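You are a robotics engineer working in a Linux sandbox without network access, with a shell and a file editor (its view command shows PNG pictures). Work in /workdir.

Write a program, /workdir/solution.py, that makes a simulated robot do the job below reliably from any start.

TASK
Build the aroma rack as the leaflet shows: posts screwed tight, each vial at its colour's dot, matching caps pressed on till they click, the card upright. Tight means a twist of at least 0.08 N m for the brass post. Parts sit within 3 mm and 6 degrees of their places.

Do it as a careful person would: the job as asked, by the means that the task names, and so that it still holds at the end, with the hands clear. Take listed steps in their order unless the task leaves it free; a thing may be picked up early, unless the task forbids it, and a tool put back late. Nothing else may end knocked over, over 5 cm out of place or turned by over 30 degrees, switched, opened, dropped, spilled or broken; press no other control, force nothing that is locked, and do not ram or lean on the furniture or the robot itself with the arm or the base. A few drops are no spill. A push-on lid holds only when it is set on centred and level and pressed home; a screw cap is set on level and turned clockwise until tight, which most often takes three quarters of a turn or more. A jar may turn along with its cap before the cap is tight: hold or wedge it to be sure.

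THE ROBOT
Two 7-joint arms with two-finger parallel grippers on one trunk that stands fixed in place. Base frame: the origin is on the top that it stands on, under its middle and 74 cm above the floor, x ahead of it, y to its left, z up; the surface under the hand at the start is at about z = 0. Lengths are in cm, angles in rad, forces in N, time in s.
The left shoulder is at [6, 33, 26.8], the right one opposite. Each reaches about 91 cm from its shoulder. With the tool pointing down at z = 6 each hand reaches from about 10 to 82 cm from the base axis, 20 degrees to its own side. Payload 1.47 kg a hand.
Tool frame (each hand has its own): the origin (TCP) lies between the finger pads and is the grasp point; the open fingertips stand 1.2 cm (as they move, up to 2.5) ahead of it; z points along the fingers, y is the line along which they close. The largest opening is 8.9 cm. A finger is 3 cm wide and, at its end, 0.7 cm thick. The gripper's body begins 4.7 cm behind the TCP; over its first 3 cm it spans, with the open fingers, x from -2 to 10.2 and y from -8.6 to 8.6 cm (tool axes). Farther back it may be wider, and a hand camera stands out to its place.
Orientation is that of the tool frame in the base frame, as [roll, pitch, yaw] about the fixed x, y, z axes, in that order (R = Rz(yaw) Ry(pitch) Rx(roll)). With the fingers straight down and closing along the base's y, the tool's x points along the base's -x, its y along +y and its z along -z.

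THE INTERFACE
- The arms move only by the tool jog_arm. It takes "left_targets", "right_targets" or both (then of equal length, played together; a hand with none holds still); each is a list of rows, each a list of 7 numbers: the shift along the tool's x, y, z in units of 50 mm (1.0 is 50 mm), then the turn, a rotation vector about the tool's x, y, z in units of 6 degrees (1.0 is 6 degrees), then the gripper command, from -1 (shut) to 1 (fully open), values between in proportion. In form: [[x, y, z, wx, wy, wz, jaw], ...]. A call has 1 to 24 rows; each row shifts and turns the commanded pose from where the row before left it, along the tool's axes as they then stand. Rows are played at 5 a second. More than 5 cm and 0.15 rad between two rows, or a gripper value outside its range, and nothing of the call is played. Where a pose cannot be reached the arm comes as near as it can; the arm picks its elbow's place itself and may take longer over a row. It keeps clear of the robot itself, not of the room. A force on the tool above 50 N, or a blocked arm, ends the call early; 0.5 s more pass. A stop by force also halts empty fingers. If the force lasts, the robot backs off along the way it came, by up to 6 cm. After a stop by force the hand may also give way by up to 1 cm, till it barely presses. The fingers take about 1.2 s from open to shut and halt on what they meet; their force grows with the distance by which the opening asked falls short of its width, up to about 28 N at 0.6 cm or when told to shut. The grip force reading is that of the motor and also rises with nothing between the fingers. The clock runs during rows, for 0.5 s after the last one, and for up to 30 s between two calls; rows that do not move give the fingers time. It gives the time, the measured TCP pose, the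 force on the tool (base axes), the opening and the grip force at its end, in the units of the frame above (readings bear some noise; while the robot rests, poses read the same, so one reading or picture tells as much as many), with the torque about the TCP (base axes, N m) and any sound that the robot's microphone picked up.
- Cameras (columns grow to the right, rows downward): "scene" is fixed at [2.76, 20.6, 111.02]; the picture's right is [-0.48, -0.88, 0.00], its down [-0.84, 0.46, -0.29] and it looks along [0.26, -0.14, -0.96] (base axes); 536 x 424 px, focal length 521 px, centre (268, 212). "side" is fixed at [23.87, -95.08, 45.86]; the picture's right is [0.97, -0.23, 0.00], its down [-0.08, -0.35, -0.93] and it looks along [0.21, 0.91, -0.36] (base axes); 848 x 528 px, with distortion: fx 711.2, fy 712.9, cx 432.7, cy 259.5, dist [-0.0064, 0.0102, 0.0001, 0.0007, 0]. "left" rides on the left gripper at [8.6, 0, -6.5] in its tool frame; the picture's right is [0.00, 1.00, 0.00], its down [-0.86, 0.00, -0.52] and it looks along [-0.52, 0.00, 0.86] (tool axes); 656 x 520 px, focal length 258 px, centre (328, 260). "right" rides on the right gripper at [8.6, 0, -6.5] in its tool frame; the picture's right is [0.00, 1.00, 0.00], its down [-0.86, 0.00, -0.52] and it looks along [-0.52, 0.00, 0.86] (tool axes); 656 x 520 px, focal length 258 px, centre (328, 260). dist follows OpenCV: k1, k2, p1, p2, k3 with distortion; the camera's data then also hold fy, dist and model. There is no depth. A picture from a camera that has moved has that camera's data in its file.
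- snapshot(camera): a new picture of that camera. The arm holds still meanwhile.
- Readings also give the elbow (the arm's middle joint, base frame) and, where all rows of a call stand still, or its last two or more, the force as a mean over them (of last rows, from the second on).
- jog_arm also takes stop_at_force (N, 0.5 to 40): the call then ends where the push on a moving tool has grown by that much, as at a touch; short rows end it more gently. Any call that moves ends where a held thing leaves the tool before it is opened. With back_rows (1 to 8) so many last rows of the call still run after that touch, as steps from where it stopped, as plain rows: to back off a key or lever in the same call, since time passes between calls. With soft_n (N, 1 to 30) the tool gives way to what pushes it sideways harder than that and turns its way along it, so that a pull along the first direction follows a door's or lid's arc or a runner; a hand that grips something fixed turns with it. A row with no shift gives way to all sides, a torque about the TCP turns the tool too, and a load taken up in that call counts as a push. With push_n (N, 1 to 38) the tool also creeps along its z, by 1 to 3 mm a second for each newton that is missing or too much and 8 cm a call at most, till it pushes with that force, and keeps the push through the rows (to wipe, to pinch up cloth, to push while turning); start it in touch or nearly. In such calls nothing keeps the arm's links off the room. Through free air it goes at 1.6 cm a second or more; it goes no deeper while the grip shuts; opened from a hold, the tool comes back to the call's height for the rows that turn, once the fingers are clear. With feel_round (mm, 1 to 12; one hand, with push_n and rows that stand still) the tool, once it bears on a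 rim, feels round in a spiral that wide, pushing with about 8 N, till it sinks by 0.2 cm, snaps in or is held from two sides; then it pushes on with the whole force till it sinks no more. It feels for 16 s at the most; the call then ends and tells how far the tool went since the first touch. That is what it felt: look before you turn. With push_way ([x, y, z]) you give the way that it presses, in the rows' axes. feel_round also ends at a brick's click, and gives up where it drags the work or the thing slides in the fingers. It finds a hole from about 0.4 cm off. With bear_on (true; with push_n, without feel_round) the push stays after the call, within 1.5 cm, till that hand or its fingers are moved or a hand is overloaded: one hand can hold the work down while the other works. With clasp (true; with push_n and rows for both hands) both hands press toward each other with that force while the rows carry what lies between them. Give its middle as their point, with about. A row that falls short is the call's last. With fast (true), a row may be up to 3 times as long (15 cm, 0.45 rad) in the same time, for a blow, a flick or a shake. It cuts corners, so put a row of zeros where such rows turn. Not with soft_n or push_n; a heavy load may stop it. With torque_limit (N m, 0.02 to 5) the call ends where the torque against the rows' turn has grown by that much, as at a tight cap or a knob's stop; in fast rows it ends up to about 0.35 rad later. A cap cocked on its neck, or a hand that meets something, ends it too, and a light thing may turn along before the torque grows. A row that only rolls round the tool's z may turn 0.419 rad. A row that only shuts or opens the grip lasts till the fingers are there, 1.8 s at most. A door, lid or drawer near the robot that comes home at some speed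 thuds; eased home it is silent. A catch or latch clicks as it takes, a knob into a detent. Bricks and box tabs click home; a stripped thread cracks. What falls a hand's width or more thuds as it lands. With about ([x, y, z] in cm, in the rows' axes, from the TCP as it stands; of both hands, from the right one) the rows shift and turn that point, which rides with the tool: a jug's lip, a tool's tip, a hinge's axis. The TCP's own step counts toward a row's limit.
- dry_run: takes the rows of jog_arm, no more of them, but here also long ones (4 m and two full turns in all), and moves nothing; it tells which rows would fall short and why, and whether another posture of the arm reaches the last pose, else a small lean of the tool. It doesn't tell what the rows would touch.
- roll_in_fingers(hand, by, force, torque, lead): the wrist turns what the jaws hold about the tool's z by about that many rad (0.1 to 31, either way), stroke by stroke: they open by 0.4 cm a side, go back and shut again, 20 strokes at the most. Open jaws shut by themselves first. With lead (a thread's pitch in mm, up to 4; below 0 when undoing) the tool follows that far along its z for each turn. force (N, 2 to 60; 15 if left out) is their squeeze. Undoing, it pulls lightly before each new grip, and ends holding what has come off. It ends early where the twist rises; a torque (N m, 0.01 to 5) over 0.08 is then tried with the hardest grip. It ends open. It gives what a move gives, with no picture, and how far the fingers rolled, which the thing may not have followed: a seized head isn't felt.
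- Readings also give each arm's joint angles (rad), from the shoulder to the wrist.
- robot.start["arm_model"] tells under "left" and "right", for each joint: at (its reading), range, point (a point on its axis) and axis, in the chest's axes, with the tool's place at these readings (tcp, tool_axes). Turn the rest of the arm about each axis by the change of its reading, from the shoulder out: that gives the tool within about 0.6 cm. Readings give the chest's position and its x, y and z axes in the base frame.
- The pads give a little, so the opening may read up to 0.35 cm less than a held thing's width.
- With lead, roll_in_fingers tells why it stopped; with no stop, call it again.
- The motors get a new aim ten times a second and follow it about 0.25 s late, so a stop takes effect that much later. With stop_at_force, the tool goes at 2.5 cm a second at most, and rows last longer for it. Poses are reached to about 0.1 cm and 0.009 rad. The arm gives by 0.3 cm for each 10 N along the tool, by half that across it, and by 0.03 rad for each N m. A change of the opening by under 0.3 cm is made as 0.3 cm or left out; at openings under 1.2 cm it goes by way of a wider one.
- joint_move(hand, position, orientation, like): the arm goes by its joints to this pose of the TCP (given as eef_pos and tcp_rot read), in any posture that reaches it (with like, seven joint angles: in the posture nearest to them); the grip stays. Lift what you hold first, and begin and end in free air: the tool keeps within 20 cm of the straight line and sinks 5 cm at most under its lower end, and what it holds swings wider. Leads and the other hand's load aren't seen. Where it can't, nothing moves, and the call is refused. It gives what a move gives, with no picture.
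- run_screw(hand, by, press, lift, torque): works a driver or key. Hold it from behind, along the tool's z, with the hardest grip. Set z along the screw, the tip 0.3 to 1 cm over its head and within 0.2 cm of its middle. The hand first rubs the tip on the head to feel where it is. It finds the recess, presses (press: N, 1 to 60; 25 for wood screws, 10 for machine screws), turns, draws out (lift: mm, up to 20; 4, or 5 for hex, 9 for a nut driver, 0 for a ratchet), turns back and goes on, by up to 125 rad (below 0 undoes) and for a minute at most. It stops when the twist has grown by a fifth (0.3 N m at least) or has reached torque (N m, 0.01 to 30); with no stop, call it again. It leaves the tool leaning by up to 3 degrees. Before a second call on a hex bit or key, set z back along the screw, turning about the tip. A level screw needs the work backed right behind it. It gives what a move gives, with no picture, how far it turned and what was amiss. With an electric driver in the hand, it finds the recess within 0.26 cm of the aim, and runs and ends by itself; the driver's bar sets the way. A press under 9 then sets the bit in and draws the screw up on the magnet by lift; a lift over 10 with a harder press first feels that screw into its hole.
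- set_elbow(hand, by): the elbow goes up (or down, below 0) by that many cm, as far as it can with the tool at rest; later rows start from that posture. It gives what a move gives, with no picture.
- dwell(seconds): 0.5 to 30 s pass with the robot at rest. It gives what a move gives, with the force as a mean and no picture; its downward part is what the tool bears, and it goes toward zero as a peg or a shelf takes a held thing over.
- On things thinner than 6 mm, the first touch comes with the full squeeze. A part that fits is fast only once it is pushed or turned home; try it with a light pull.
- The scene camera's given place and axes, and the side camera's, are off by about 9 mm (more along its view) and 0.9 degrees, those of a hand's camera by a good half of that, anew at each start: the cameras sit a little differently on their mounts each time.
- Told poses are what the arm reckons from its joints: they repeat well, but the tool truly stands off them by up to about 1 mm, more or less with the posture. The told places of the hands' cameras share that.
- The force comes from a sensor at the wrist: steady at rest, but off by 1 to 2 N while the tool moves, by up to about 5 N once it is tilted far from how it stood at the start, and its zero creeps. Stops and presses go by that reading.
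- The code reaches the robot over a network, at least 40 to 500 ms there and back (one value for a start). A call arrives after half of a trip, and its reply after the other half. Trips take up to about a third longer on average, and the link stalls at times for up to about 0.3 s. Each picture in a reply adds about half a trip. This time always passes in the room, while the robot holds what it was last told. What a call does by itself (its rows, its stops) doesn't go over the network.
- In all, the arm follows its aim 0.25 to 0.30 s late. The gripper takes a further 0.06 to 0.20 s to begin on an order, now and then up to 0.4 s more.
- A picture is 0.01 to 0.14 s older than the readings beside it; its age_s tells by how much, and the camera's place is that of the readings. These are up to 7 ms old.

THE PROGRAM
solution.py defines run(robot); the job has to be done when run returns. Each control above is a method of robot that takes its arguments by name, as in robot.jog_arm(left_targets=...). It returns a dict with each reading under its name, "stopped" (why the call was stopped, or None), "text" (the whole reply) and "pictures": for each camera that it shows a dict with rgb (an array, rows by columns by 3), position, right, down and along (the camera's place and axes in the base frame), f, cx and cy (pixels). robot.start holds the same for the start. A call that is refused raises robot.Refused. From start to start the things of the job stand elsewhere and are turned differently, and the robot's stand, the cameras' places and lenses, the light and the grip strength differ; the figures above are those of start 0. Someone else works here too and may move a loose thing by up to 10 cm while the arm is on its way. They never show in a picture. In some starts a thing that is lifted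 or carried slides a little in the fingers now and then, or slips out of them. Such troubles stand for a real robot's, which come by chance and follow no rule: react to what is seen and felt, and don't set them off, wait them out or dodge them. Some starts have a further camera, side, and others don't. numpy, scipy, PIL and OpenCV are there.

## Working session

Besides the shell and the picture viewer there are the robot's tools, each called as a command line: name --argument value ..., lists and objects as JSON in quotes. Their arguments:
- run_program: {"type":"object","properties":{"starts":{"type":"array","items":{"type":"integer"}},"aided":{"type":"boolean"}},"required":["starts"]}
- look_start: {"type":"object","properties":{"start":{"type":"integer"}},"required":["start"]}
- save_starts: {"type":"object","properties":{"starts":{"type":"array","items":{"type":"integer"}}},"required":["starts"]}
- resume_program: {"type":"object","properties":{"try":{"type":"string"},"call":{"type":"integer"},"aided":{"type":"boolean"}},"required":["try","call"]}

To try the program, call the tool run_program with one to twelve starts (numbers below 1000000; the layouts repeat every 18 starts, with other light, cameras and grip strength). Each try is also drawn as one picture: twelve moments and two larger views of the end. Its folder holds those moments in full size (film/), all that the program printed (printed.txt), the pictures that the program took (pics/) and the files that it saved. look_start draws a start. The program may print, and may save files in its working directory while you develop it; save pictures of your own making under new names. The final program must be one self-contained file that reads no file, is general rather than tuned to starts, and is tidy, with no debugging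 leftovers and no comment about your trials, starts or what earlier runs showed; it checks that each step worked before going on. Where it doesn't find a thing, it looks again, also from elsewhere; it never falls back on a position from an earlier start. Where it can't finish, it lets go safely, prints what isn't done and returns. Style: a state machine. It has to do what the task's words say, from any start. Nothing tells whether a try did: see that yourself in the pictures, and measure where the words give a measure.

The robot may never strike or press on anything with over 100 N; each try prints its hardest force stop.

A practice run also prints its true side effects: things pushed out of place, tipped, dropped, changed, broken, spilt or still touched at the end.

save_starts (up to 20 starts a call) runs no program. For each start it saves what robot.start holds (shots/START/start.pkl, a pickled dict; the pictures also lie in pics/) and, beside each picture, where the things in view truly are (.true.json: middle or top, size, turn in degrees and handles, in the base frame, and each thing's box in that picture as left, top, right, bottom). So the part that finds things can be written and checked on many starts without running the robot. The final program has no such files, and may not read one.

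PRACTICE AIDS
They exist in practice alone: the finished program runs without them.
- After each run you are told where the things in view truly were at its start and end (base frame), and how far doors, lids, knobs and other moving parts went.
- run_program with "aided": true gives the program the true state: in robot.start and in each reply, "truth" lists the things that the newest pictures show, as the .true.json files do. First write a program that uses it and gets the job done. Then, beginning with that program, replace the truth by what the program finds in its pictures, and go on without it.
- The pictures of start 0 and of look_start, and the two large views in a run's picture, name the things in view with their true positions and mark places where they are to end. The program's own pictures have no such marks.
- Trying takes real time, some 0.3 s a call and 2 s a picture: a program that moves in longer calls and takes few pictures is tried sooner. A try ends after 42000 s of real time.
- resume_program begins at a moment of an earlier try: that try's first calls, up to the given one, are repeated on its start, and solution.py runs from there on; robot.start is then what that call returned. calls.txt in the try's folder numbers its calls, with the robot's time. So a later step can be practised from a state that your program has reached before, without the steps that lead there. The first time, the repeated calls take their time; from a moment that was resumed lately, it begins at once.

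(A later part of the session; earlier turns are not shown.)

View /workdir/v/b.png

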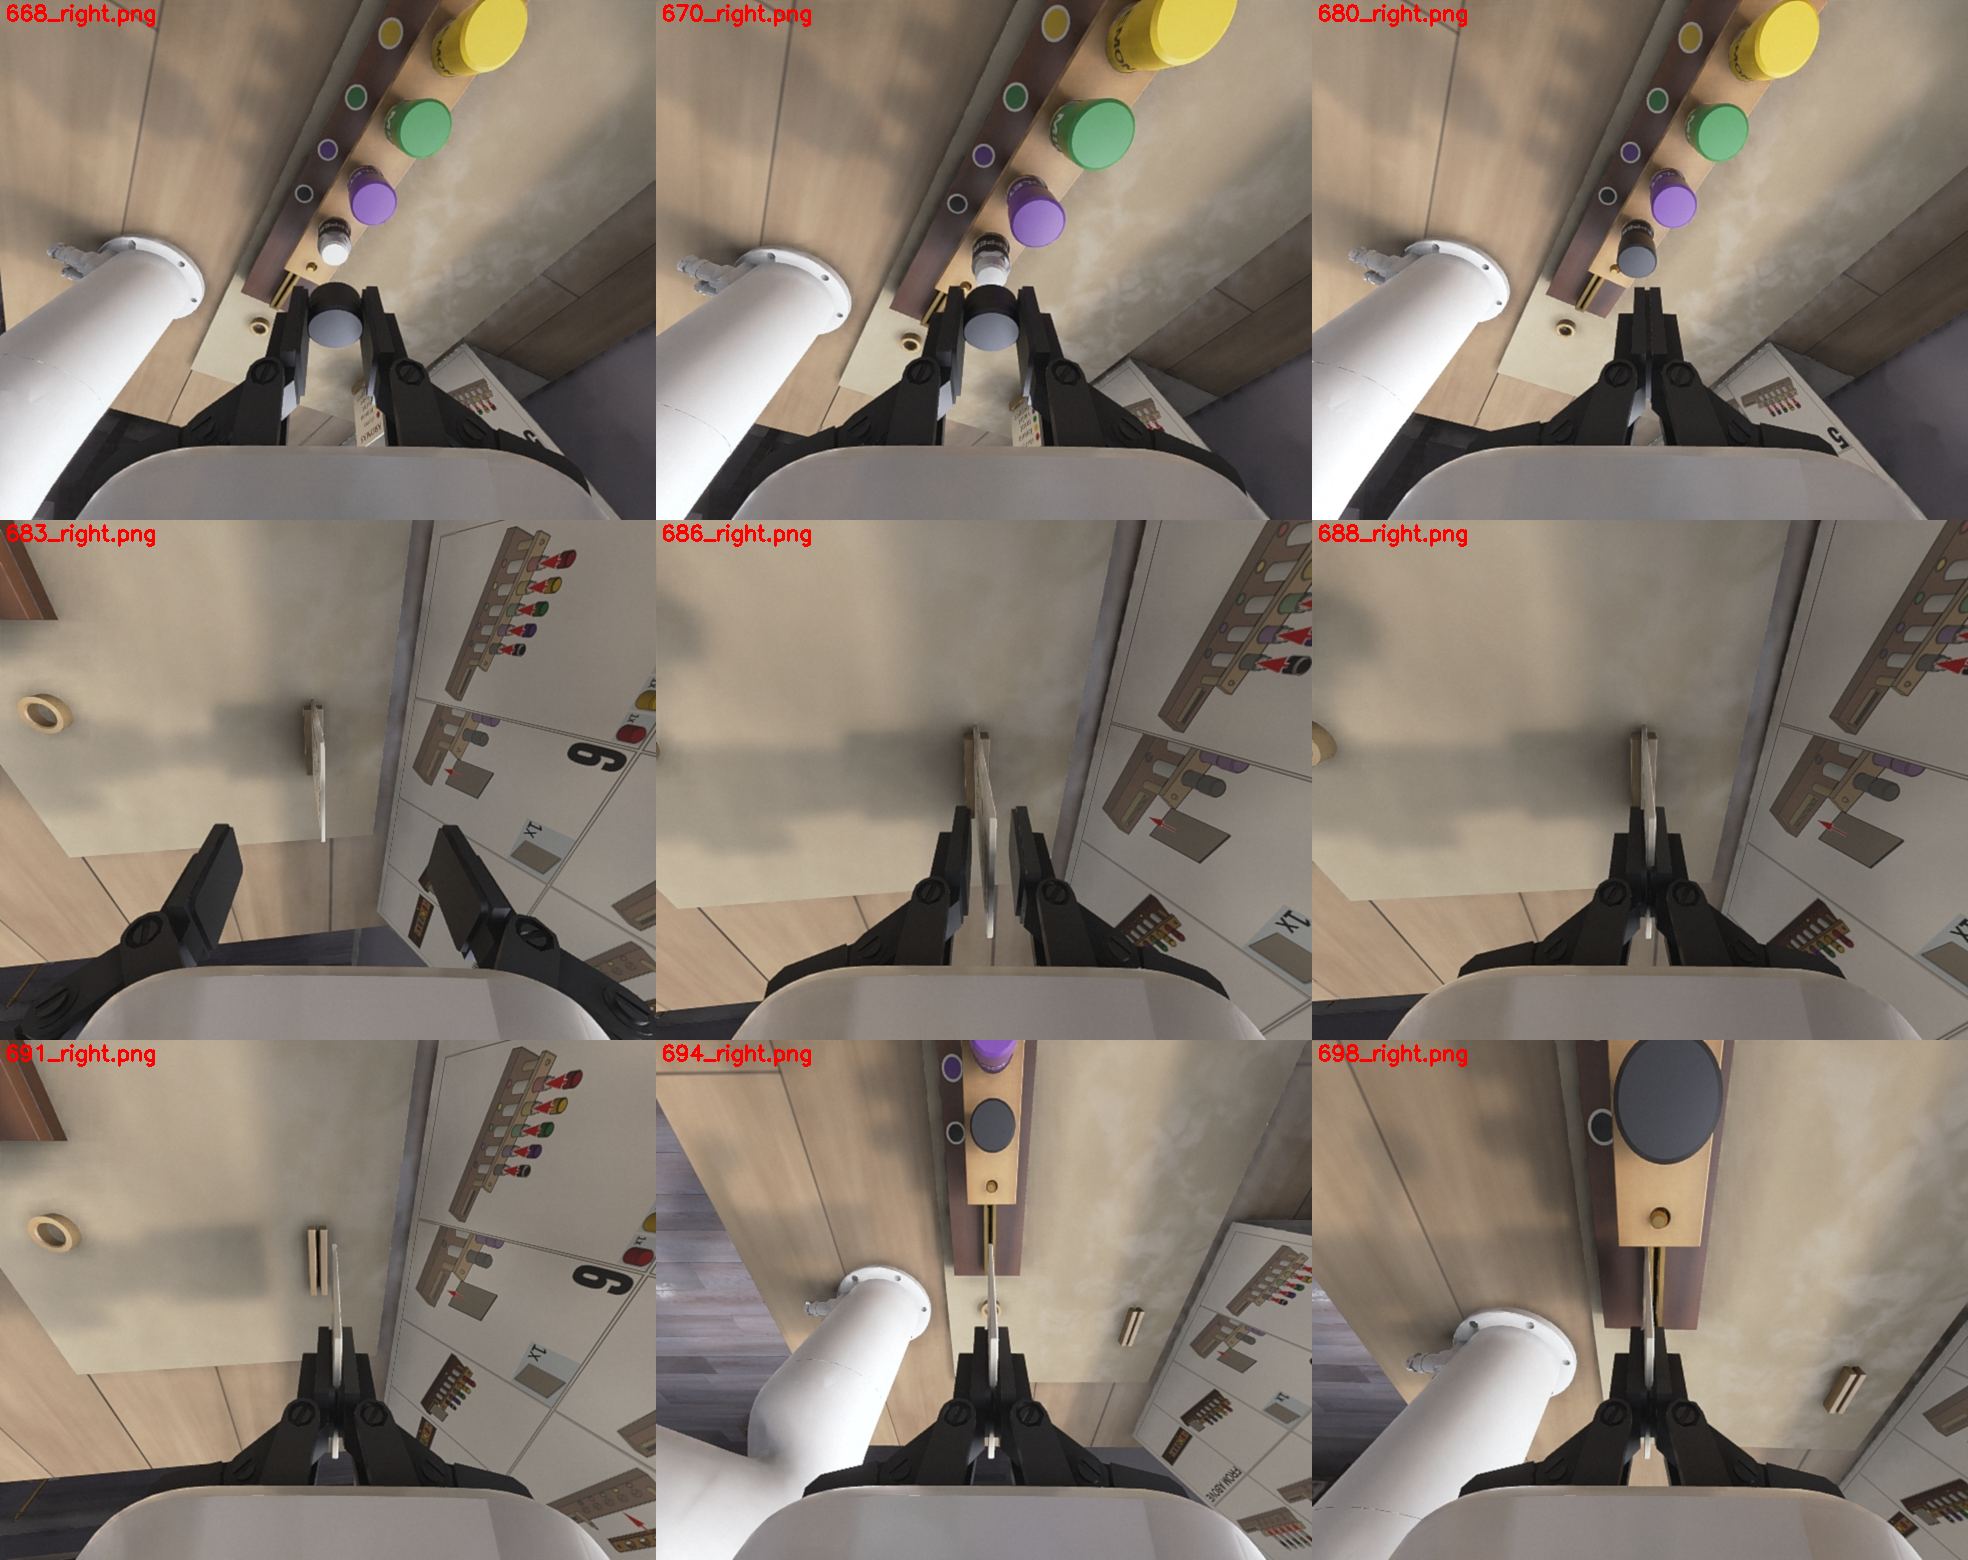

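View /workdir/v/a.png

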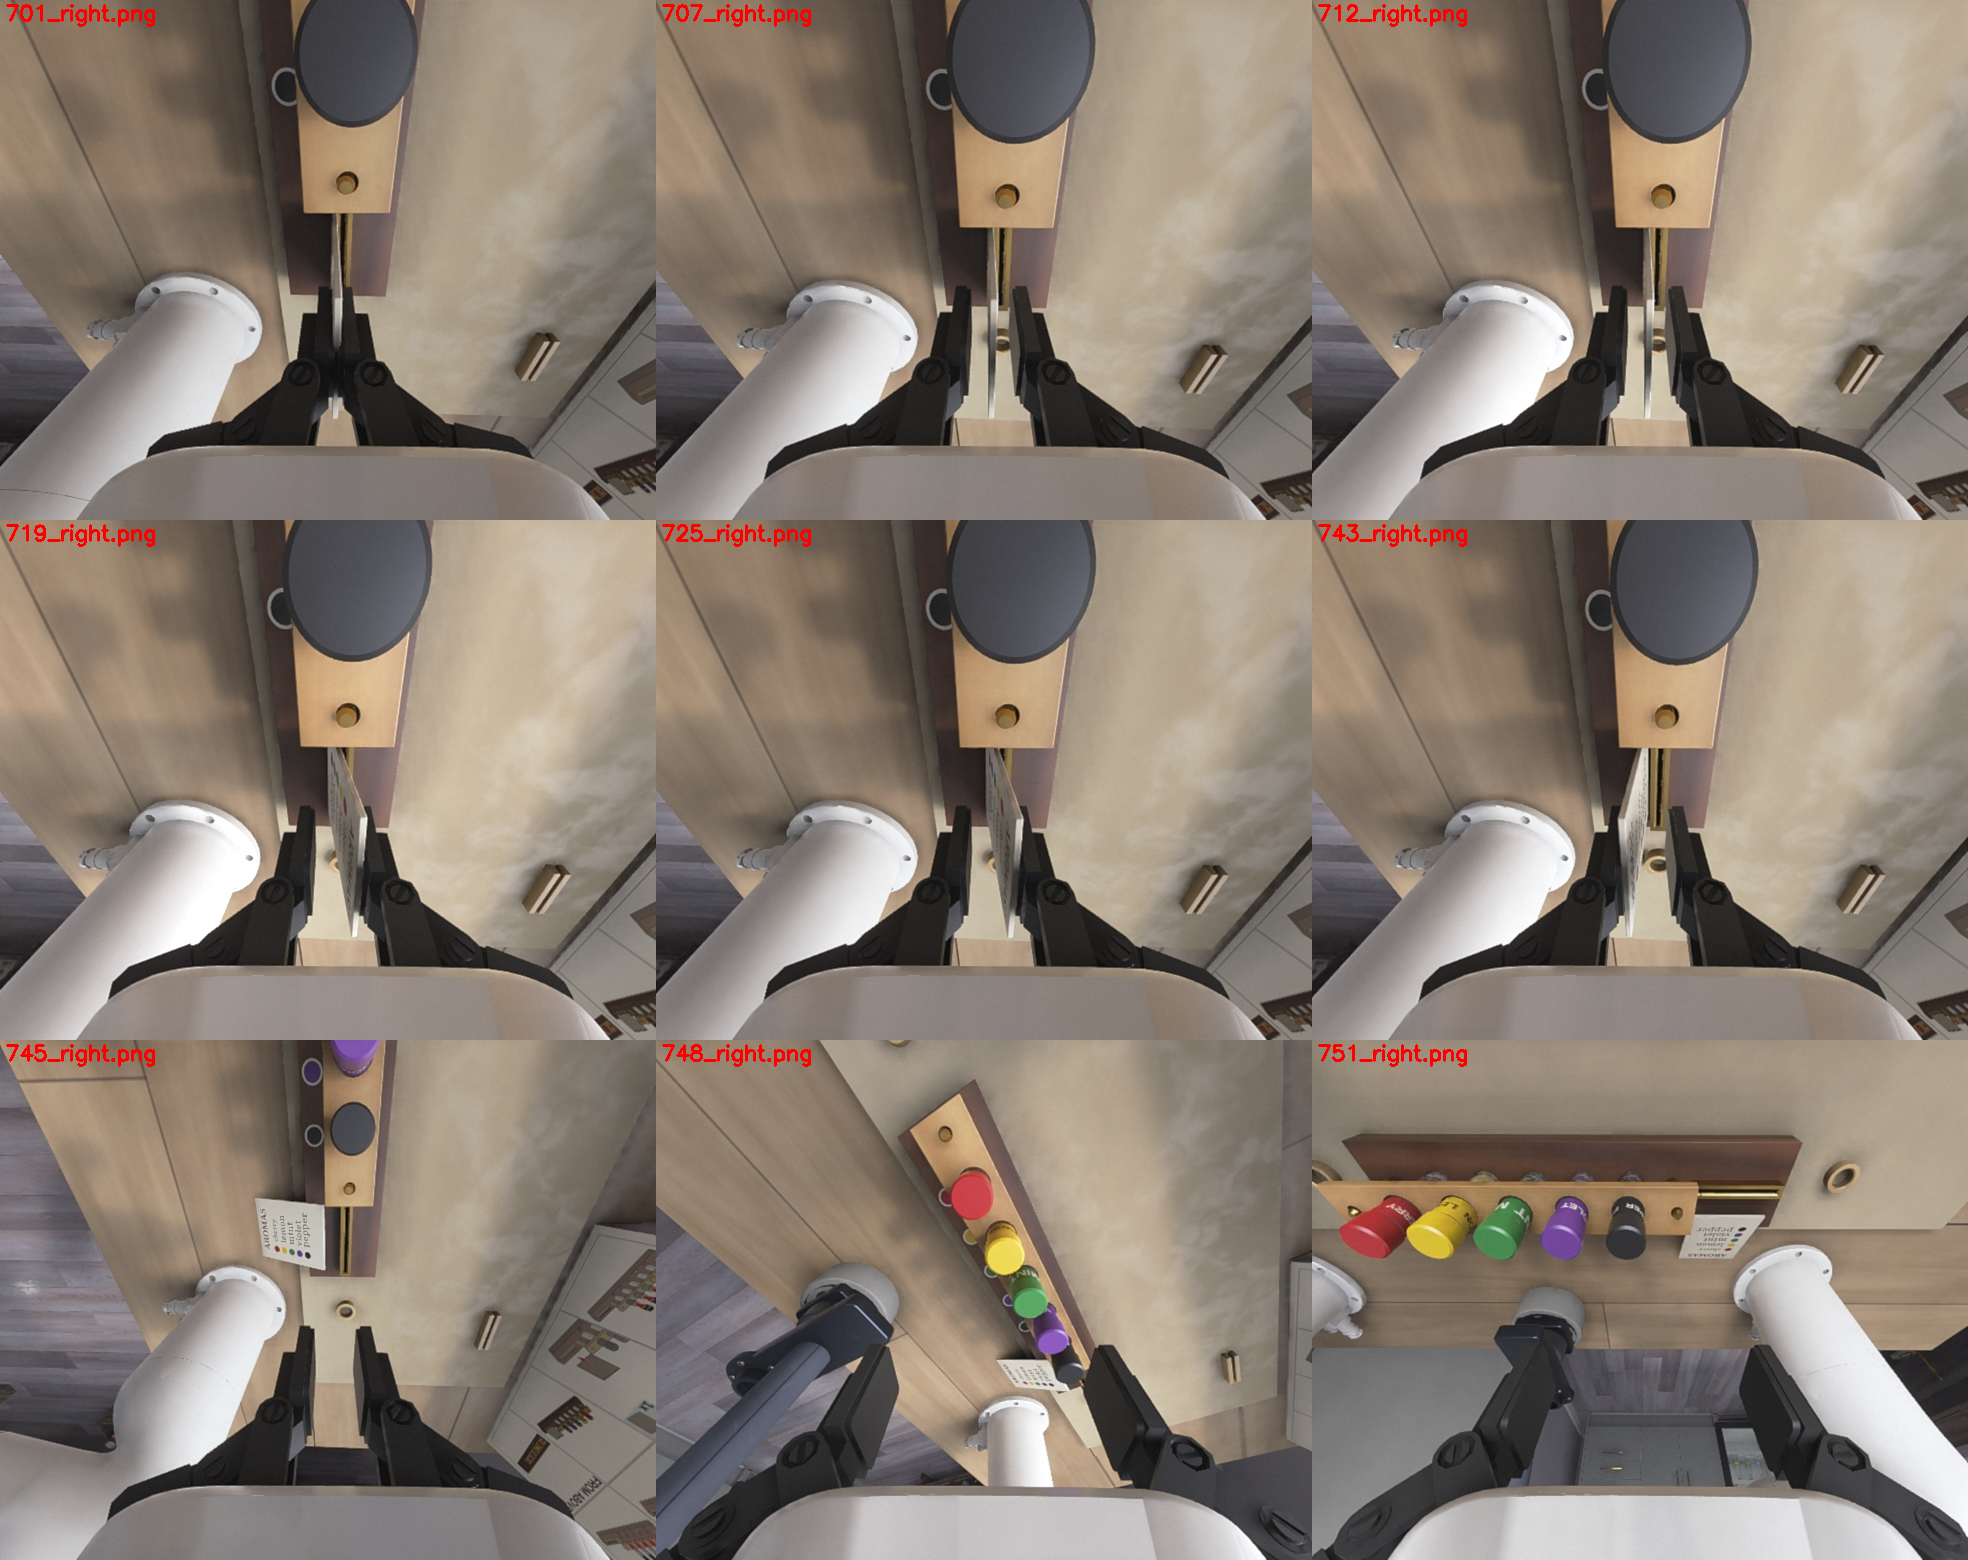

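```bash
cd /workdir; dev/build.sh dev; sed -n 28,200p src/h_eyes.py
```

```text
class Eyes:
    """Takes pictures with the hand cameras and keeps the world's poses true to them."""

    def __init__(self, body):
        self.body, self.planner, self.world = body, body.planner, body.planner.world
        self.mounts = {hand: np.eye(4) for hand in HANDS}
        self.tool_from_camera = {hand: inverse(camera_pose(body.reading["pictures"][hand])) @ body.tool(hand)
                                 for hand in HANDS}

    def snap(self, hand):
        picture = self.body.robot.snapshot(camera=hand)["pictures"][hand]
        told = camera_pose(picture)
        return View(picture, told, hand, told @ self.tool_from_camera[hand], self.body.opening(hand), self.mounts)

    def visit(self, hands, tools, costs):
        """Takes a picture from the cheapest of the tool poses that a hand gets to; gives [view] or []."""
        body, tools, options = self.body, np.array(tools), []
        apart = [np.linalg.norm(tools[:, :3, 3] - place, axis=1) - 3 for place in body.barred]
        free = np.flatnonzero(np.min([*self.planner.hand_gaps(tools, OPEN), *apart], 0) > 1.9)
        free = free[np.argsort(np.asarray(costs)[free], kind="stable")[:40]]
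        for hand in hands if len(free) else ():
            postures, strain = self.planner.postures(hand, tools[free, None], OPEN)
            effort = 0.1 * np.abs(postures - body.posture(hand)).max(1) + 0.4 * body.is_parked(hand)
            options += [(cost, hand, tools[index], posture) for cost, index, posture
                        in zip(strain + effort + np.asarray(costs)[free], free, postures) if cost < np.inf]
        for _, hand, tool, posture in sorted(options, key=lambda option: option[0])[:2]:
            try:
                body.reach(hand, tool, posture, OPEN)
            except NoWay as trouble:
                note("visit", trouble)
                continue
            return [self.snap(hand)]
        note("no view", hands, tools[0, :3, 3])
        return []

    def survey(self, hand, lean=-15):
        side, views = 1 if hand == "right" else -1, []
        for x, y, yaw in SURVEY:
            tools = [pose((x, (y + inward) * side, 24), tool_down(yaw * side * DEG, lean * DEG))
                     for inward in (0, 4, 8, 12)]
            views += self.visit([hand], tools, 0.1 * np.arange(4))
        return views

    def calibrate(self, views):
        """Finds how the cameras sit on the hands by looking at the base from many sides."""
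        world, close = self.world, []
        target = apply(world.base.pose, (ROW_X, 0, BASE[2]))
        for hand in sorted(HANDS, key=self.body.is_parked):
            bearing = heading(target - self.planner.arms[hand].foot)
            for yaw, pitch, roll in CALIBRATION:
                tools = [aimed_at(target, tool_down(bearing + (yaw + swing) * DEG, pitch * share * DEG,
                                                    roll * share * DEG), distance)
                         for distance, share, swing in itertools.product((18, 22), (1, 0.6), (0, 20, -20))]
                close += self.visit([hand], tools, 0.1 * np.arange(len(tools)))
        frame, doubt = world.base.pose, doubt_of(1, 0.6, 0.06, 0.05)
        for _ in range(3):
            frame = fit(OUTLINES["base"], frame, views + close, doubt, WIDE, calibrate=MOUNT_DOUBT)
        score = merit(world.base, frame, close or views, [])
        note("calibrated", score, len(close), *[np.r_[m[:3, 3], turn_vector(m[:3, :3]) / DEG] for m in self.mounts.values()],
             part=world.base, frame=frame)
        if score < 0.6:
            self.mounts.update({hand: np.eye(4) for hand in HANDS})
            raise Trouble("the cameras could not be calibrated")
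        world.set_base(frame)
        self.confirm(world.base, close or views)

    def look_at(self, point, earlier=(), without=(), axis=None, distances=(15, 19, 24)):
        """A close, unhindered view of the point, from another side than the earlier views and across the axis."""
        tools = np.array([aimed_at(point, tool_down(yaw * DEG, pitch * DEG), distance) for distance in distances
                          for yaw in range(0, 360, 30) for pitch in (-30, -15, 0, 15)])
        eyes = (tools @ (*CAMERA, 1))[:, :3]
        sights = unit(eyes - point)
        costs = 0.04 * np.linalg.norm(eyes - point, axis=1) + 2 * np.maximum(0, 0.85 - sights[:, 2])
        for view in earlier:
            costs += 3 * np.maximum(0, 0.7 - np.linalg.norm(sights - unit(view.frame[:3, 3] - point), axis=1))
        if axis is not None:
            costs += 2 * np.abs(sights @ axis)
        around = point + np.vstack([np.zeros(3), 1.5 * np.eye(3)[:2], -1.5 * np.eye(3)[:2]])
        solids = [solid for solid in self.world.things(without) + self.world.frame + self.world.room()
                  if solid.distance(point) < 25]
        costs += [0.6 * np.any([solid.hides(around, eye) for solid in solids] or [[False]], 0).sum() for eye in eyes]
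        return self.visit(HANDS, tools, costs)

    def study(self, part):
        """Looks closely at a part from two sides and fits it afresh; tells whether it is there."""
        views, fallen, axis = [], is_fallen(part), part.pose[:3, 2]
        if part.kind == "cap":
            axis = unit(np.cross(EZ, axis))
        for _ in range(2):
            views += self.look_at(middle_of(part), views, [part], axis if fallen else None)
        if fallen and views:
            part.pose = best_fallen(part, [part.pose], views, self.world, self.world.things([part]))
        self.review(views, [part])
        return bool(views) and (self.confirm(part, views) or self.detect([part], views, middle_of(part)))

    def appearance(self, part):
        """The part's outline and what may hide it; base and rail count as one once they are joined."""
        world = self.world
        if part is world.base and world.rail.seat is not None:
            return OUTLINES["rack"], world.things([world.base, world.rail])
        if part is world.card and world.slot_near(part.pose) is None:
            return OUTLINES["dotted card"], world.things([part])
        return OUTLINES[part.kind], world.things([part])

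    def fitted(self, part, frame, views):
        """Fits a resting part from the given pose: how well that holds, and the pose found."""
        outline, hiders = self.appearance(part)
        if part.kind == "card" and self.world.slot_near(frame) is not None:
            return fit_card_in_slot(self.world.slot_near(frame), views, hiders)
        if part.kind not in PAINTED:
            loose = tilt(frame) > 0.7 * DEG
            doubt = doubt_of(0.3, 0.05 if loose else 0.005, 0.01 if loose else 0.0005, 0.03)
            frame = fit(outline, frame, views, doubt, hiders=hiders)
            if part is self.world.card:
                frame = laid_flat(frame, self.world)
        elif is_fallen(part):
            frame = fit_lying(outline, frame, middle_of(part, frame), views, NEAR, hiders, 0.02, 0.01)
        else:
            frame = fit(outline, frame, views, doubt_of(0.4, 0.005, 0.003, 1e-3), hiders=hiders)
        return merit(part, frame, views, hiders, outline), frame

    def refit(self, part, views):
        """Fits a resting part again from where it was: how well that holds, and its pose.

        Base and rail still fit fairly well after a shift along their length, so such shifts are tried too.
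        """
        score, frame = self.fitted(part, part.pose, views)
        if part.kind in ("base", "rail") and SURE / 3 < score < CLEAR:
            other = max((self.fitted(part, frame @ pose(shift * EX), views) for shift in SHIFTS),
                        key=lambda found: found[0])
            if other[0] > max(SURE, score + 0.06):
                return other
        return score, frame

    def confirm(self, part, views, least=SURE):
        """Moves a resting part to where the views show it; tells whether it is about where it was."""
        score, frame = self.refit(part, views)
        note("confirm", part.name, score, frame[:3, 3] - part.pose[:3, 3], part=part, frame=frame)
        moved = length(middle_of(part, frame) - middle_of(part))
        if score > least:
            self.world.place(part, frame)
        return score > least and moved < 1.5

    def in_view(self, part, views):
        """How much of the part's outline the views should show."""
        (outline, hiders), farthest = self.appearance(part), 28 + 0.5 * SHAPES[part.kind][0].half[0]
        return max([len(outline.seen(part.pose, view, hiders)[0]) / len(outline.points) for view in views
                    if length(view.frame[:3, 3] - middle_of(part)) < farthest], default=0)

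    def review(self, views, without):
        """Brings the board and the loose parts up to date that the views show well; notes those that are gone."""
        world = self.world
        if views:
            world.board = fit(OUTLINES["board"], world.board, views, doubt_of(0.03, 1e-3, 1e-4, 3e-4), CLOSE,
                              hiders=world.things())
        for part in world.parts:
            if part not in without and part.pose is not None and part.seat is None and self.in_view(part, views) > 0.45:
                score, frame = self.refit(part, views)
                if score > SURE:
                    world.place(part, frame)
                elif score < SURE / 2:
                    note("doubt", part.name, score, part=part, frame=part.pose)
                    part.doubted = True

    def detect(self, parts, views, around=None, fallen=True):
        """Searches the views for parts of one kind, all over or around a point; tells whether all were found."""
        world, kind = self.world, parts[0].kind
        top = TopView() if around is None else patch_around(around, 16 + SHAPES[kind][0].half[0])
        for part in parts:
            if part.pose is not None:
                part.last = middle_of(part)
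            world.place(part, None)
        if kind not in PAINTED:
```

run_program --starts '[527]' --aided true

```text
start 527: the program ran to its end; ended at 1308 s after 631 calls; force stops 0; side effects: none; picture: runs/070_start527/film.png
truly, at the start (base frame, cm): aroma rack base middle [20.4, -7.8, 2.6], turned -90.0 degrees; holed rail middle [41.1, 2.6, 1.4], turned 139.0 degrees; cherry vial middle [28.2, 17.2, 5.8], turned -90.0 degrees; lemon vial middle [25.2, 24.2, 5.8], turned -90.0 degrees; mint vial middle [35.2, 17.2, 5.8], turned -90.0 degrees; violet vial middle [18.2, 24.2, 5.8], turned -90.0 degrees; pepper vial middle [32.2, 24.2, 5.8], turned -90.0 degrees; key card middle [40.2, -35.8, 5.4], turned -90.0 degrees; brass post middle [10.9, 14.3, 0.8], turned 102.0 degrees; brass post middle [21.2, -35.9, 1.7], turned -32.0 degrees; red vial cap middle [25.3, -44.1, 1.8], turned -147.0 degrees; yellow vial cap middle [27.4, -34.1, 1.8], turned 101.0 degrees; green vial cap middle [36.4, -39.8, 1.8], turned -91.0 degrees; purple vial cap middle [36.5, -34.6, 1.8], turned 64.0 degrees; black vial cap middle [18.2, -39.8, 1.8], turned -90.0 degrees; aroma rack leaflet middle [58.2, -42.3, 13.3], turned -89.0 degrees
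truly, at the end (base frame, cm): aroma rack base middle [20.4, -7.7, 2.6], turned -90.0 degrees; holed rail middle [20.8, -3.6, 7.8], turned 90.0 degrees; cherry vial middle [20.7, 5.1, 7.0], turned 62.0 degrees; lemon vial middle [20.8, 0.6, 7.0], turned 179.0 degrees; mint vial middle [20.7, -3.7, 7.0], turned 45.0 degrees; violet vial middle [20.8, -8.1, 7.0], turned 15.0 degrees; pepper vial middle [20.8, -12.5, 7.0], turned -60.0 degrees; key card middle [25.5, -22.2, 2.8], turned -90.0 degrees; brass post middle [20.7, -16.3, 5.9], turned -15.0 degrees; brass post middle [20.7, 8.9, 5.9], turned -101.0 degrees; red vial cap middle [20.7, 5.1, 11.6], turned 123.0 degrees; yellow vial cap middle [20.8, 0.6, 11.6], turned 70.0 degrees; green vial cap middle [20.7, -3.7, 11.6], turned 19.0 degrees; purple vial cap middle [20.8, -8.1, 11.6], turned -176.0 degrees; black vial cap middle [20.8, -12.5, 11.6], turned 15.0 degrees
The aroma rack is built.
```

```bash
cd /workdir; cp data/final_060.py solution.py; grep -n calibrated runs/070_start527/log.txt | cut -c1-250; tail -48 runs/070_start527/log.txt | cut -c1-250; sed -n 1,253p src/f_see.py
```

```text
3:[79 130s p24] calibrated 0.77 12 [-0.11  0.31 -0.26 -0.59 -0.42  0.37] [-0.25  0.28 -0.99 -0.26 -0.43 -0.15] | err [ 0.02 -0.04 -0.58] tilt 0 est 0.2
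[536 1173s p151] TROUBLE put_back the card has slipped out of the fingers 
[542 1181s p153] PLAN card seat right 1.92 0.00 0.42 6.00 
[545 1186s p154] confirm card 0.59 [ 0.05 -0.07  0.01] | err [ 0.56 -0.03 -0.  ] tilt 5 est 2.1
[548 1192s p155] confirm card 0.48 [-0.02 -0.01  0.  ] | err [ 0.55 -0.04  0.  ] tilt 5 est 1.8
[549 1194s p155] grip 0.31 25.30 [-7.33  1.02  3.09] 
[550 1194s p156] in hand 0.28 [-0.  -0.1 -0. ] [-0.13  0.   -0.22] 0.31 | err [ 0.67 -0.06  0.01] tilt 1 est 2.1 true in hand [ 0.01 -0.07  3.38]
[553 1197s p157] in hand 0.07 [-0.   -0.    0.01] [ 0.01 -0.   -0.  ] 0.25 | err [ 0.56 -0.07 -0.03] tilt 2 est 4.1 true in hand [-0.01  0.08  3.37]
[556 1201s p158] in hand 0.08 [ 0.   -0.    0.01] [ 0.    0.   -0.01] 0.25 | err [ 0.65 -0.17 -0.02] tilt 0 est 2.1 true in hand [ 0.07 -0.01  3.36]
[556 1201s p158] confirm base 0.79 [ 0.1  0.  -0. ] | err [ 0.08 -0.08 -0.54] tilt 0 est 0.3
[557 1209s p158] gauged -0.11 right joints allow a turn about the tool's z of: [3.491, -1.745] 
[560 1212s p159] in hand 0.34 [-0.   -0.01  0.02] [ 0.04 -0.01 -0.02] 0.25 | err [ 0.64 -0.08  0.09] tilt 2 est 0.2 true in hand [-0.03 -0.03  3.41]
[560 1212s p159] confirm base 0.49 [-0.02  0.05 -0.  ] | err [ 0.07 -0.03 -0.54] tilt 0 est 0.3
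[562 1216s p159] lowered (0.0, 0.0) [0.03 0.02 1.22] [-0.3  0.6 -0.1] right joints allow a turn about the tool's z of: [4.538, -3.142] 
[563 1216s p160] in hand 0.37 [ 0.  0. -0.] [-0.02  0.02  0.02] 0.25 | err [ 0.58 -0.15  0.09] tilt 2 est 0.1 true in hand [0.06 0.03 3.4 ]
[566 1220s p160] lowered (0.1, 0.0) [0.03 0.   1.21] [-0.6  0.7 -0.1] right joints allow a turn about the tool's z of: [4.538, -3.142] 
[567 1220s p161] in hand 0.44 [-0.   -0.01  0.02] [ 0.04 -0.02 -0.03] 0.25 | err [ 0.64 -0.15  0.04] tilt 3 est 0.6 true in hand [ 0.06 -0.03  3.38]
[570 1224s p161] lowered (-0.1, 0.0) [-0.07  0.01  1.19] [-0.4  1.2  0.2] right joints allow a turn about the tool's z of: [4.363, -3.142] 
[571 1224s p162] in hand 0.47 [-0.   -0.    0.02] [ 0.01 -0.03 -0.05] 0.25 | err [ 0.57 -0.17  0.04] tilt 2 est 0.2 true in hand [0.05 0.04 3.38]
[574 1229s p162] lowered (0.0, 0.1) [0.07 0.05 1.19] [-0.6  1.2 -0.3] right joints allow a turn about the tool's z of: [4.538, -3.142] 
[575 1229s p163] in hand 0.50 [0.   0.   0.01] [-0.04  0.01 -0.03] 0.25 | err [ 0.57 -0.12  0.03] tilt 2 est 0.2 true in hand [0.02 0.   3.4 ]
[578 1234s p163] lowered (-0.0, -0.1) [ 0.   -0.1  -0.02] [-0.9  1.1 -0.6] right joints allow a turn about the tool's z of: [4.189, -3.142] 
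[581 1236s p164] lean 3.37 | err [ 0.39 -0.07  0.05] tilt 2 est 3.1
[582 1238s p164] guided 0.40 
[586 1243s p165] lean 3.34 | err [ 0.39 -0.07  0.05] tilt 2 est 3.1
[588 1246s p165] guided 0.40 
[592 1250s p166] lean 3.36 | err [ 0.39 -0.07  0.05] tilt 2 est 3.1
[594 1253s p166] guided 0.40 
[598 1258s p167] lean -2.48 | err [0.47 0.02 0.05] tilt 9 est 2.8
[600 1261s p167] guided 0.40 
[604 1265s p168] lean -2.00 | err [0.44 0.01 0.05] tilt 8 est 2.3
[606 1268s p168] guided 0.40 
[610 1273s p169] lean -2.01 | err [0.44 0.01 0.05] tilt 8 est 2.3
[612 1276s p169] guided 0.40 
[616 1280s p170] lean -3.13 | err [ 0.63 -0.13  0.05] tilt 7 est 3.4
[618 1284s p170] guided 0.40 
[622 1288s p171] lean 0.17 | err [0.35 0.18 0.05] tilt 7 est 0.1
[624 1291s p172] confirm base 0.76 [ 0.01 -0.03 -0.  ] | err [ 0.07 -0.07 -0.54] tilt 0 est 0.3
[624 1291s p172] seated card 0.44 | err [-4.68  0.05  4.86] tilt 113 est 0.3
[624 1291s p172] lean -0.72 | err [-4.67  0.12  4.85] tilt 113 est 1.0
[630 1300s p174] confirm base 0.71 [0.01 0.03 0.  ] | err [ 0.08 -0.03 -0.54] tilt 0 est 0.3
[630 1300s p174] seated rail 0.77 | err [ 0.01 -0.13  0.01] tilt 0 est 0.3
[630 1300s p174] seated red cap 0.82 | err [ 0.13 -0.03  0.07] tilt 0 est 0.3
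[630 1300s p174] seated yellow cap 0.73 | err [0.03 0.07 0.07] tilt 0 est 0.3
[630 1300s p174] seated green cap 0.77 | err [ 0.13 -0.03  0.07] tilt 0 est 0.3
[630 1300s p174] seated purple cap 0.80 | err [ 0.03 -0.03  0.07] tilt 0 est 0.3
[630 1300s p174] seated black cap 0.79 | err [ 0.03 -0.03  0.07] tilt 0 est 0.3
[630 1300s p174] seated card 0.20 | err [-4.69  0.09  4.86] tilt 113 est 0.3
[631 1308s p174] END 


# ---------------------------------------------------------------------------------------------
# Pictures, and fitting the parts' outlines to their edges
# ---------------------------------------------------------------------------------------------

CHANNEL_WEIGHTS = np.array([1.0, 1.5, 1.5], np.float32)
CLEAR_EDGE = 2.0
# Each colour's hue in degrees, and the chroma from which it stands out from wood and board.
HUES = {"red": (23, 9), "yellow": (93, 24), "green": (150, 3), "purple": (-50, 6)}
# How far, in cm, one round after the other of a fit looks for edges.
CLOSE = (0.15, 0.1, 0.06, 0.05, 0.05)
NEAR = (0.4, 0.3, 0.2) + CLOSE
WIDE = (1.2, 1.0, 0.8, 0.6, 0.5) + NEAR


def finger_solids(opening):
    """What the gripper hides of its own camera's picture, in the tool frame."""
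    tip, pad = reach_of_tips(opening), opening / 2
    solids = [box((8.0, 30, 6), z=-10.5)]
    for side in (-1, 1):
        solids += [box((3.3, 0.95, 2.0), 0, side * (pad + 0.35), tip - 1.85),
                   box((3.5, 1.6, 4.0), 0, side * (pad + 0.65), tip - 5.3),
                   box((4.2, 6.5, 5.0), 0, side * (pad + 2.6), tip - 8.9)]
    return solids


class View:
    """A hand camera's picture; mounts holds what is known of how each camera sits off its place."""

    def __init__(self, picture, told, hand, tool, opening, mounts):
        self.told, self.hand, self.tool, self.mounts = told, hand, tool, mounts
        self.focus = float(picture["f"])
        self.centre = np.array([picture["cx"], picture["cy"]], float) - 0.5
        rgb = cv2.GaussianBlur(np.asarray(picture["rgb"])[:, :, :3].astype(np.float32) / 255, (0, 0), 0.7)
        self.lab = cv2.cvtColor(rgb, cv2.COLOR_RGB2Lab) * CHANNEL_WEIGHTS
        self.warmth = np.log((rgb[..., 0] + rgb[..., 1] + 0.06) / (2 * rgb[..., 2] + 0.06)).astype(np.float16)
        self.size, self.known = np.array(rgb.shape[1::-1]), {}
        self.fingers = [solid.moved(tool) for solid in finger_solids(opening)]
        pixels = np.mgrid[:self.size[0]:8, :self.size[1]:8].T
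        rays = np.dstack([(pixels - self.centre) / self.focus, np.ones(pixels.shape[:2])])
        clear = self.shows(apply(self.frame, 40 * rays.reshape(-1, 3)), border=-1).reshape(pixels.shape[:2])
        self.clear = cv2.erode(clear.astype(np.float32), None)

    @property
    def frame(self):
        return self.told @ self.mounts[self.hand]

    def likeness(self, colour):
        """How much each pixel looks like the colour, from 0 to 1."""
        if colour not in self.known:
            self.known[colour] = (255 * np.clip(np.min(self.colour_tests(colour), 0), 0, 1) + 0.5).astype(np.uint8)
        return self.known[colour] * np.float32(1 / 255)

    def colour_tests(self, colour):
        """Images that all reach 1 where a pixel has the colour; a dot's is judged against what is around it."""
        light, a, b = cv2.split(self.lab / CHANNEL_WEIGHTS)
        warmth = self.warmth.astype(np.float32)
        if colour == "warm":
            return [warmth + 0.3]
        if colour == "brass":
            usual = np.median(warmth[::8, ::8][(self.clear > 0) & (b[::8, ::8] > np.percentile(b[::8, ::8], 30))])
            return [(warmth - usual - 0.12) / 0.3, (b - 1.3 * np.abs(a)) / 5]
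        if colour == "speckled":
            return [np.sqrt(np.abs(cv2.cornerMinEigenVal(light, 7))) / 2 - 0.25]
        if colour == "black":
            return [(7 - b) / 4, (b + 14) / 4, (8 - np.abs(a)) / 4, (62 - light) / 15]
        hue, least = HUES[colour.split()[0]]
        cos, sin = math.cos(hue * DEG), math.sin(hue * DEG)
        if colour.endswith("dot"):
            a, b = (channel - cv2.blur(channel, (25, 25)) for channel in (a, b))
            return [(a * cos + b * sin - np.abs(b * cos - a * sin) - 3) / 6]
        return [(a * cos + b * sin - 1.5 * np.abs(b * cos - a * sin) - least) / 10]

    def project(self, points):
        local = apply(inverse(self.frame), points)
        return self.centre + self.focus * local[..., :2] / np.maximum(local[..., 2:], 0.1)

    def shows(self, points, solids=(), border=4):
        pixels, eye = self.project(points), self.frame[:3, 3]
        shown = ((pixels > border) & (pixels < self.size - 1 - border)).all(-1)
        for solid in near_sight((*solids, *self.fingers), points[shown], eye) if shown.any() else ():
            shown[shown] = ~solid.hides(points[shown], eye)
        return shown

    @staticmethod
    def read(image, pixels):
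        """The image's values at a two-dimensional array of pixels."""
        return cv2.remap(image, pixels.astype(np.float32), None, cv2.INTER_LINEAR, borderMode=cv2.BORDER_REPLICATE)

    def edges(self, points, tangents, reach):
        """Looks across each stretch of outline: its normal, and the offset and strength of the edge."""
        pixels = self.project(points)
        along = unit(self.project(points + 0.01 * tangents) - pixels)
        across = along[:, ::-1] * (1, -1)
        steps = np.arange(-math.ceil(reach) - 2, math.ceil(reach) + 2.1, 0.5)
        line = pixels[:, None] + steps[:, None] * across[:, None]
        profile = sum(self.read(self.lab, line + shift * along[:, None]) for shift in (-1.2, 0, 1.2)) / 3
        slope = np.linalg.norm(profile[:, 4:] - profile[:, :-4], axis=-1) / 2
        before, middle, after = slope[:, :-2], slope[:, 1:-1], slope[:, 2:]
        offsets = steps[3:-3] + 0.25 * (after - before) / np.maximum(2 * middle - before - after, 1e-6)
        strength = middle ** 2 / (middle ** 2 + CLEAR_EDGE ** 2) * np.sqrt(middle / (slope.max(1)[:, None] + 1e-6))
        strength *= (middle >= before) & (middle > after)
        best = np.argmax(strength * np.exp(-(steps[3:-3] / reach) ** 2), 1)
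        rows = np.arange(len(points))
        return across, np.clip(offsets[rows, best], -reach - 1, reach + 1), strength[rows, best]


class Outline:
    """The edges of a shape, as points with tangents; those of round sides depend on the eye."""

    def __init__(self, solids, spacing):
        self.solids, self.spacing = solids, spacing
        self.points, self.tangents, self.sides = np.zeros((0, 3)), np.zeros((0, 3)), []

    def add(self, points, tangents):
        self.points = np.vstack([self.points, points])
        self.tangents = np.vstack([self.tangents, np.broadcast_to(tangents, np.shape(points))])
        return self

    def spread(self, start, end):
        count = max(1, round(length(end - start) / self.spacing))
        return start + (np.arange(count)[:, None] + 0.5) / count * (end - start)

    def line(self, start, end):
        start, end = np.array(start, float), np.array(end, float)
        return self.add(self.spread(start, end), unit(end - start))

    def rectangle(self, size, x, y, z):
        corners = np.array([(-1, -1, 0), (1, -1, 0), (1, 1, 0), (-1, 1, 0)]) * (size[0] / 2, size[1] / 2, 0)
        for start, end in zip(corners, np.roll(corners, 1, 0)):
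            self.line(start + (x, y, z), end + (x, y, z))
        return self

    def uprights(self, size):
        for x, y in itertools.product((-size[0] / 2, size[0] / 2), (-size[1] / 2, size[1] / 2)):
            self.line((x, y, 0), (x, y, size[2]))
        return self.rectangle(size, 0, 0, 0)

    def circles(self, radius, xs, y, z):
        count = max(10, round(2 * math.pi * radius / min(self.spacing, 0.45)))
        outward = np.array([level(angle) for angle in np.arange(count) * 2 * math.pi / count])
        for x in xs:
            self.add(radius * outward + (x, y, z), np.cross(EZ, outward))
        return self

    def drum(self, radius, low, high, ends=(0, 1)):
        self.sides.append((radius, self.spread(low * EZ, high * EZ)))
        for end in ends:
            self.circles(radius, [0], 0, (low, high)[end])
        return self

    def joined(self, other, shift):
        """This outline together with another, which is shifted."""
        both = Outline(self.solids + [solid.moved(pose(shift)) for solid in other.solids], self.spacing)
        return both.add(self.points, self.tangents).add(other.points + shift, other.tangents)

    def seen(self, frame, view, hiders=()):
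        """The points and tangents, in the base frame, that the view shows of the shape."""
        points, tangents = [self.points], [self.tangents]
        eye = apply(inverse(frame), view.frame[:3, 3])
        for radius, axis in self.sides:
            if length(eye[:2]) > 1.5 * radius:
                for side in (-1, 1):
                    points.append(axis + radius * level(heading(eye) + side * math.acos(radius / length(eye[:2]))))
                    tangents.append(np.tile(EZ, (len(axis), 1)))
        points, tangents = apply(frame, np.vstack(points)), np.vstack(tangents) @ frame[:3, :3].T
        shown = view.shows(points, [*hiders, *(solid.moved(frame) for solid in self.solids)])
        return points[shown], tangents[shown]


def board_outline():
    outline = Outline([], 1.0).rectangle(BOARD, 0, 0, BOARD_TOP)
    for x, y in BOARD_RINGS:
        outline.circles(RING_RADIUS, [x], y, BOARD_TOP + RING_HEIGHT)
    return outline


def dotted_card_outline():
    outline = Outline(SHAPES["card"], 0.3).rectangle(CARD, 0, 0, CARD[2]).uprights(CARD)
    outward = np.array([turn(EY * angle * DEG) @ EX for angle in range(0, 360, 36)])
    for dot, face in itertools.product(CARD_DOTS, (1, -1)):
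        outline.add(dot * (face, face, 1) + CARD_DOT_RADIUS * outward, np.cross(EY, outward))
    return outline


OUTLINES = {
    "board": board_outline(),
    "base": Outline(SHAPES["base"], 0.8).rectangle(BASE, 0, 0, BASE[2])
    .circles(HOLE_RADIUS, ROW_X + HOLES, ROW_Y, BASE[2]).circles(DOT_RIM_RADIUS, ROW_X + HOLES, DOT_Y, DOT_Z)
    .circles(DOT_RADIUS, ROW_X + HOLES, DOT_Y, DOT_Z).rectangle(HOLDER, SLOT_X, ROW_Y, BASE[2] + HOLDER[2]),
    "rail": Outline(SHAPES["rail"], 0.6).rectangle(RAIL, 0, 0, RAIL[2]).circles(HOLE_RADIUS, HOLES, 0, RAIL[2])
    .circles(PIN_HOLE_RADIUS, (-PIN_HOLE_X, PIN_HOLE_X), 0, RAIL[2]),
    "card": Outline(SHAPES["card"], 0.3).rectangle(CARD, 0, 0, CARD[2]).uprights(CARD),
    "dotted card": dotted_card_outline(),
    "post": Outline(SHAPES["post"], 0.2).drum(POST_RADIUS, 0, POST_SHOULDER)
    .drum(PIN_RADIUS, POST_SHOULDER, PIN_TOP, []).circles(0.2, [0], 0, POST_LENGTH),
    "vial": Outline(SHAPES["vial"], 0.2).drum(VIAL_RADIUS, *BAND).drum(STOPPER_RADIUS, *STOPPER),
    "cap": Outline(SHAPES["cap"], 0.2).drum(CAP_RADIUS, 0, CAP_RIM),
    "open cap": Outline(SHAPES["cap"], 0.2).drum(CAP_RADIUS, 0, CAP_RIM).circles(CAP_BORE, [0], 0, 0)}
OUTLINES["rack"] = OUTLINES["base"].joined(OUTLINES["rail"], (ROW_X, ROW_Y, BASE[2] + POST_SHOULDER))


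def fit(outline, frame, views, doubt, reaches=NEAR, pivot=None, hiders=(), calibrate=None):
    """Moves an outline onto the edges in the views; gives its pose.

    doubt says how far the pose may be off along and about the axes of the pivot.  With calibrate,
    the doubt of the cameras' mounts, these are corrected as well.
    """
    pivot = pose(frame[:3, 3]) if pivot is None else pivot
    mounts = views[0].mounts
    hands = sorted({view.hand for view in views}) if calibrate is not None else []
    prior = np.concatenate([doubt] + [calibrate] * len(hands)) ** -2.0
    total = np.concatenate([np.zeros(6)] + [[*mounts[h][:3, 3], *turn_vector(mounts[h][:3, :3])] for h in hands])
    in_pivot = inverse(pivot) @ frame
    for distance in reaches:
        normal, pull = np.diag(prior), -prior * total
        for view in views:
            points, tangents = outline.seen(frame, view, hiders)
            if len(points) < 4:
                continue
            camera = view.frame
            local = apply(inverse(camera), points)
            reach = float(np.clip(distance * view.focus / local[:, 2].mean(), 1.5, 20))
            across, offsets, strength = view.edges(points, tangents, reach)
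            slope = np.column_stack([across, -(across * local[:, :2]).sum(1) / local[:, 2]])
            slope *= view.focus / local[:, 2:]
            turned = slope @ camera[:3, :3].T @ pivot[:3, :3]
            rows = np.zeros((len(points), len(prior)))
            rows[:, :6] = np.hstack([turned, np.cross(apply(inverse(pivot), points) - total[:3], turned)])
            if hands:
                first = 6 + 6 * hands.index(view.hand)
                rows[:, first:first + 6] = -np.hstack([slope, np.cross(local, slope)])
            weights = strength / (1 + (2 * offsets / reach) ** 2) / (0.6 * reach) ** 2
            normal += rows.T @ (weights[:, None] * rows)
            pull += rows.T @ (weights * offsets)
        total = total + np.linalg.solve(normal, pull)
        frame = pivot @ twist(total[:6]) @ in_pivot
        for index, hand in enumerate(hands, 1):
            mounts[hand] = twist(total[6 * index:6 * index + 6])
    return frame


def support(outline, frame, views, hiders=()):
    """How well edges bear out the outline, from 0 to 1, and in how many whole views' worth."""
    found, count = 0.0, 0
    for view in views:
        points, tangents = outline.seen(frame, view, hiders)
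        if len(points) >= 4:
            _, offsets, strength = view.edges(points, tangents, 2.0)
            found += (strength * np.exp(-offsets ** 2 / 2)).sum()
            count += len(points)
    return found / max(count, 1), count / len(outline.points)
```

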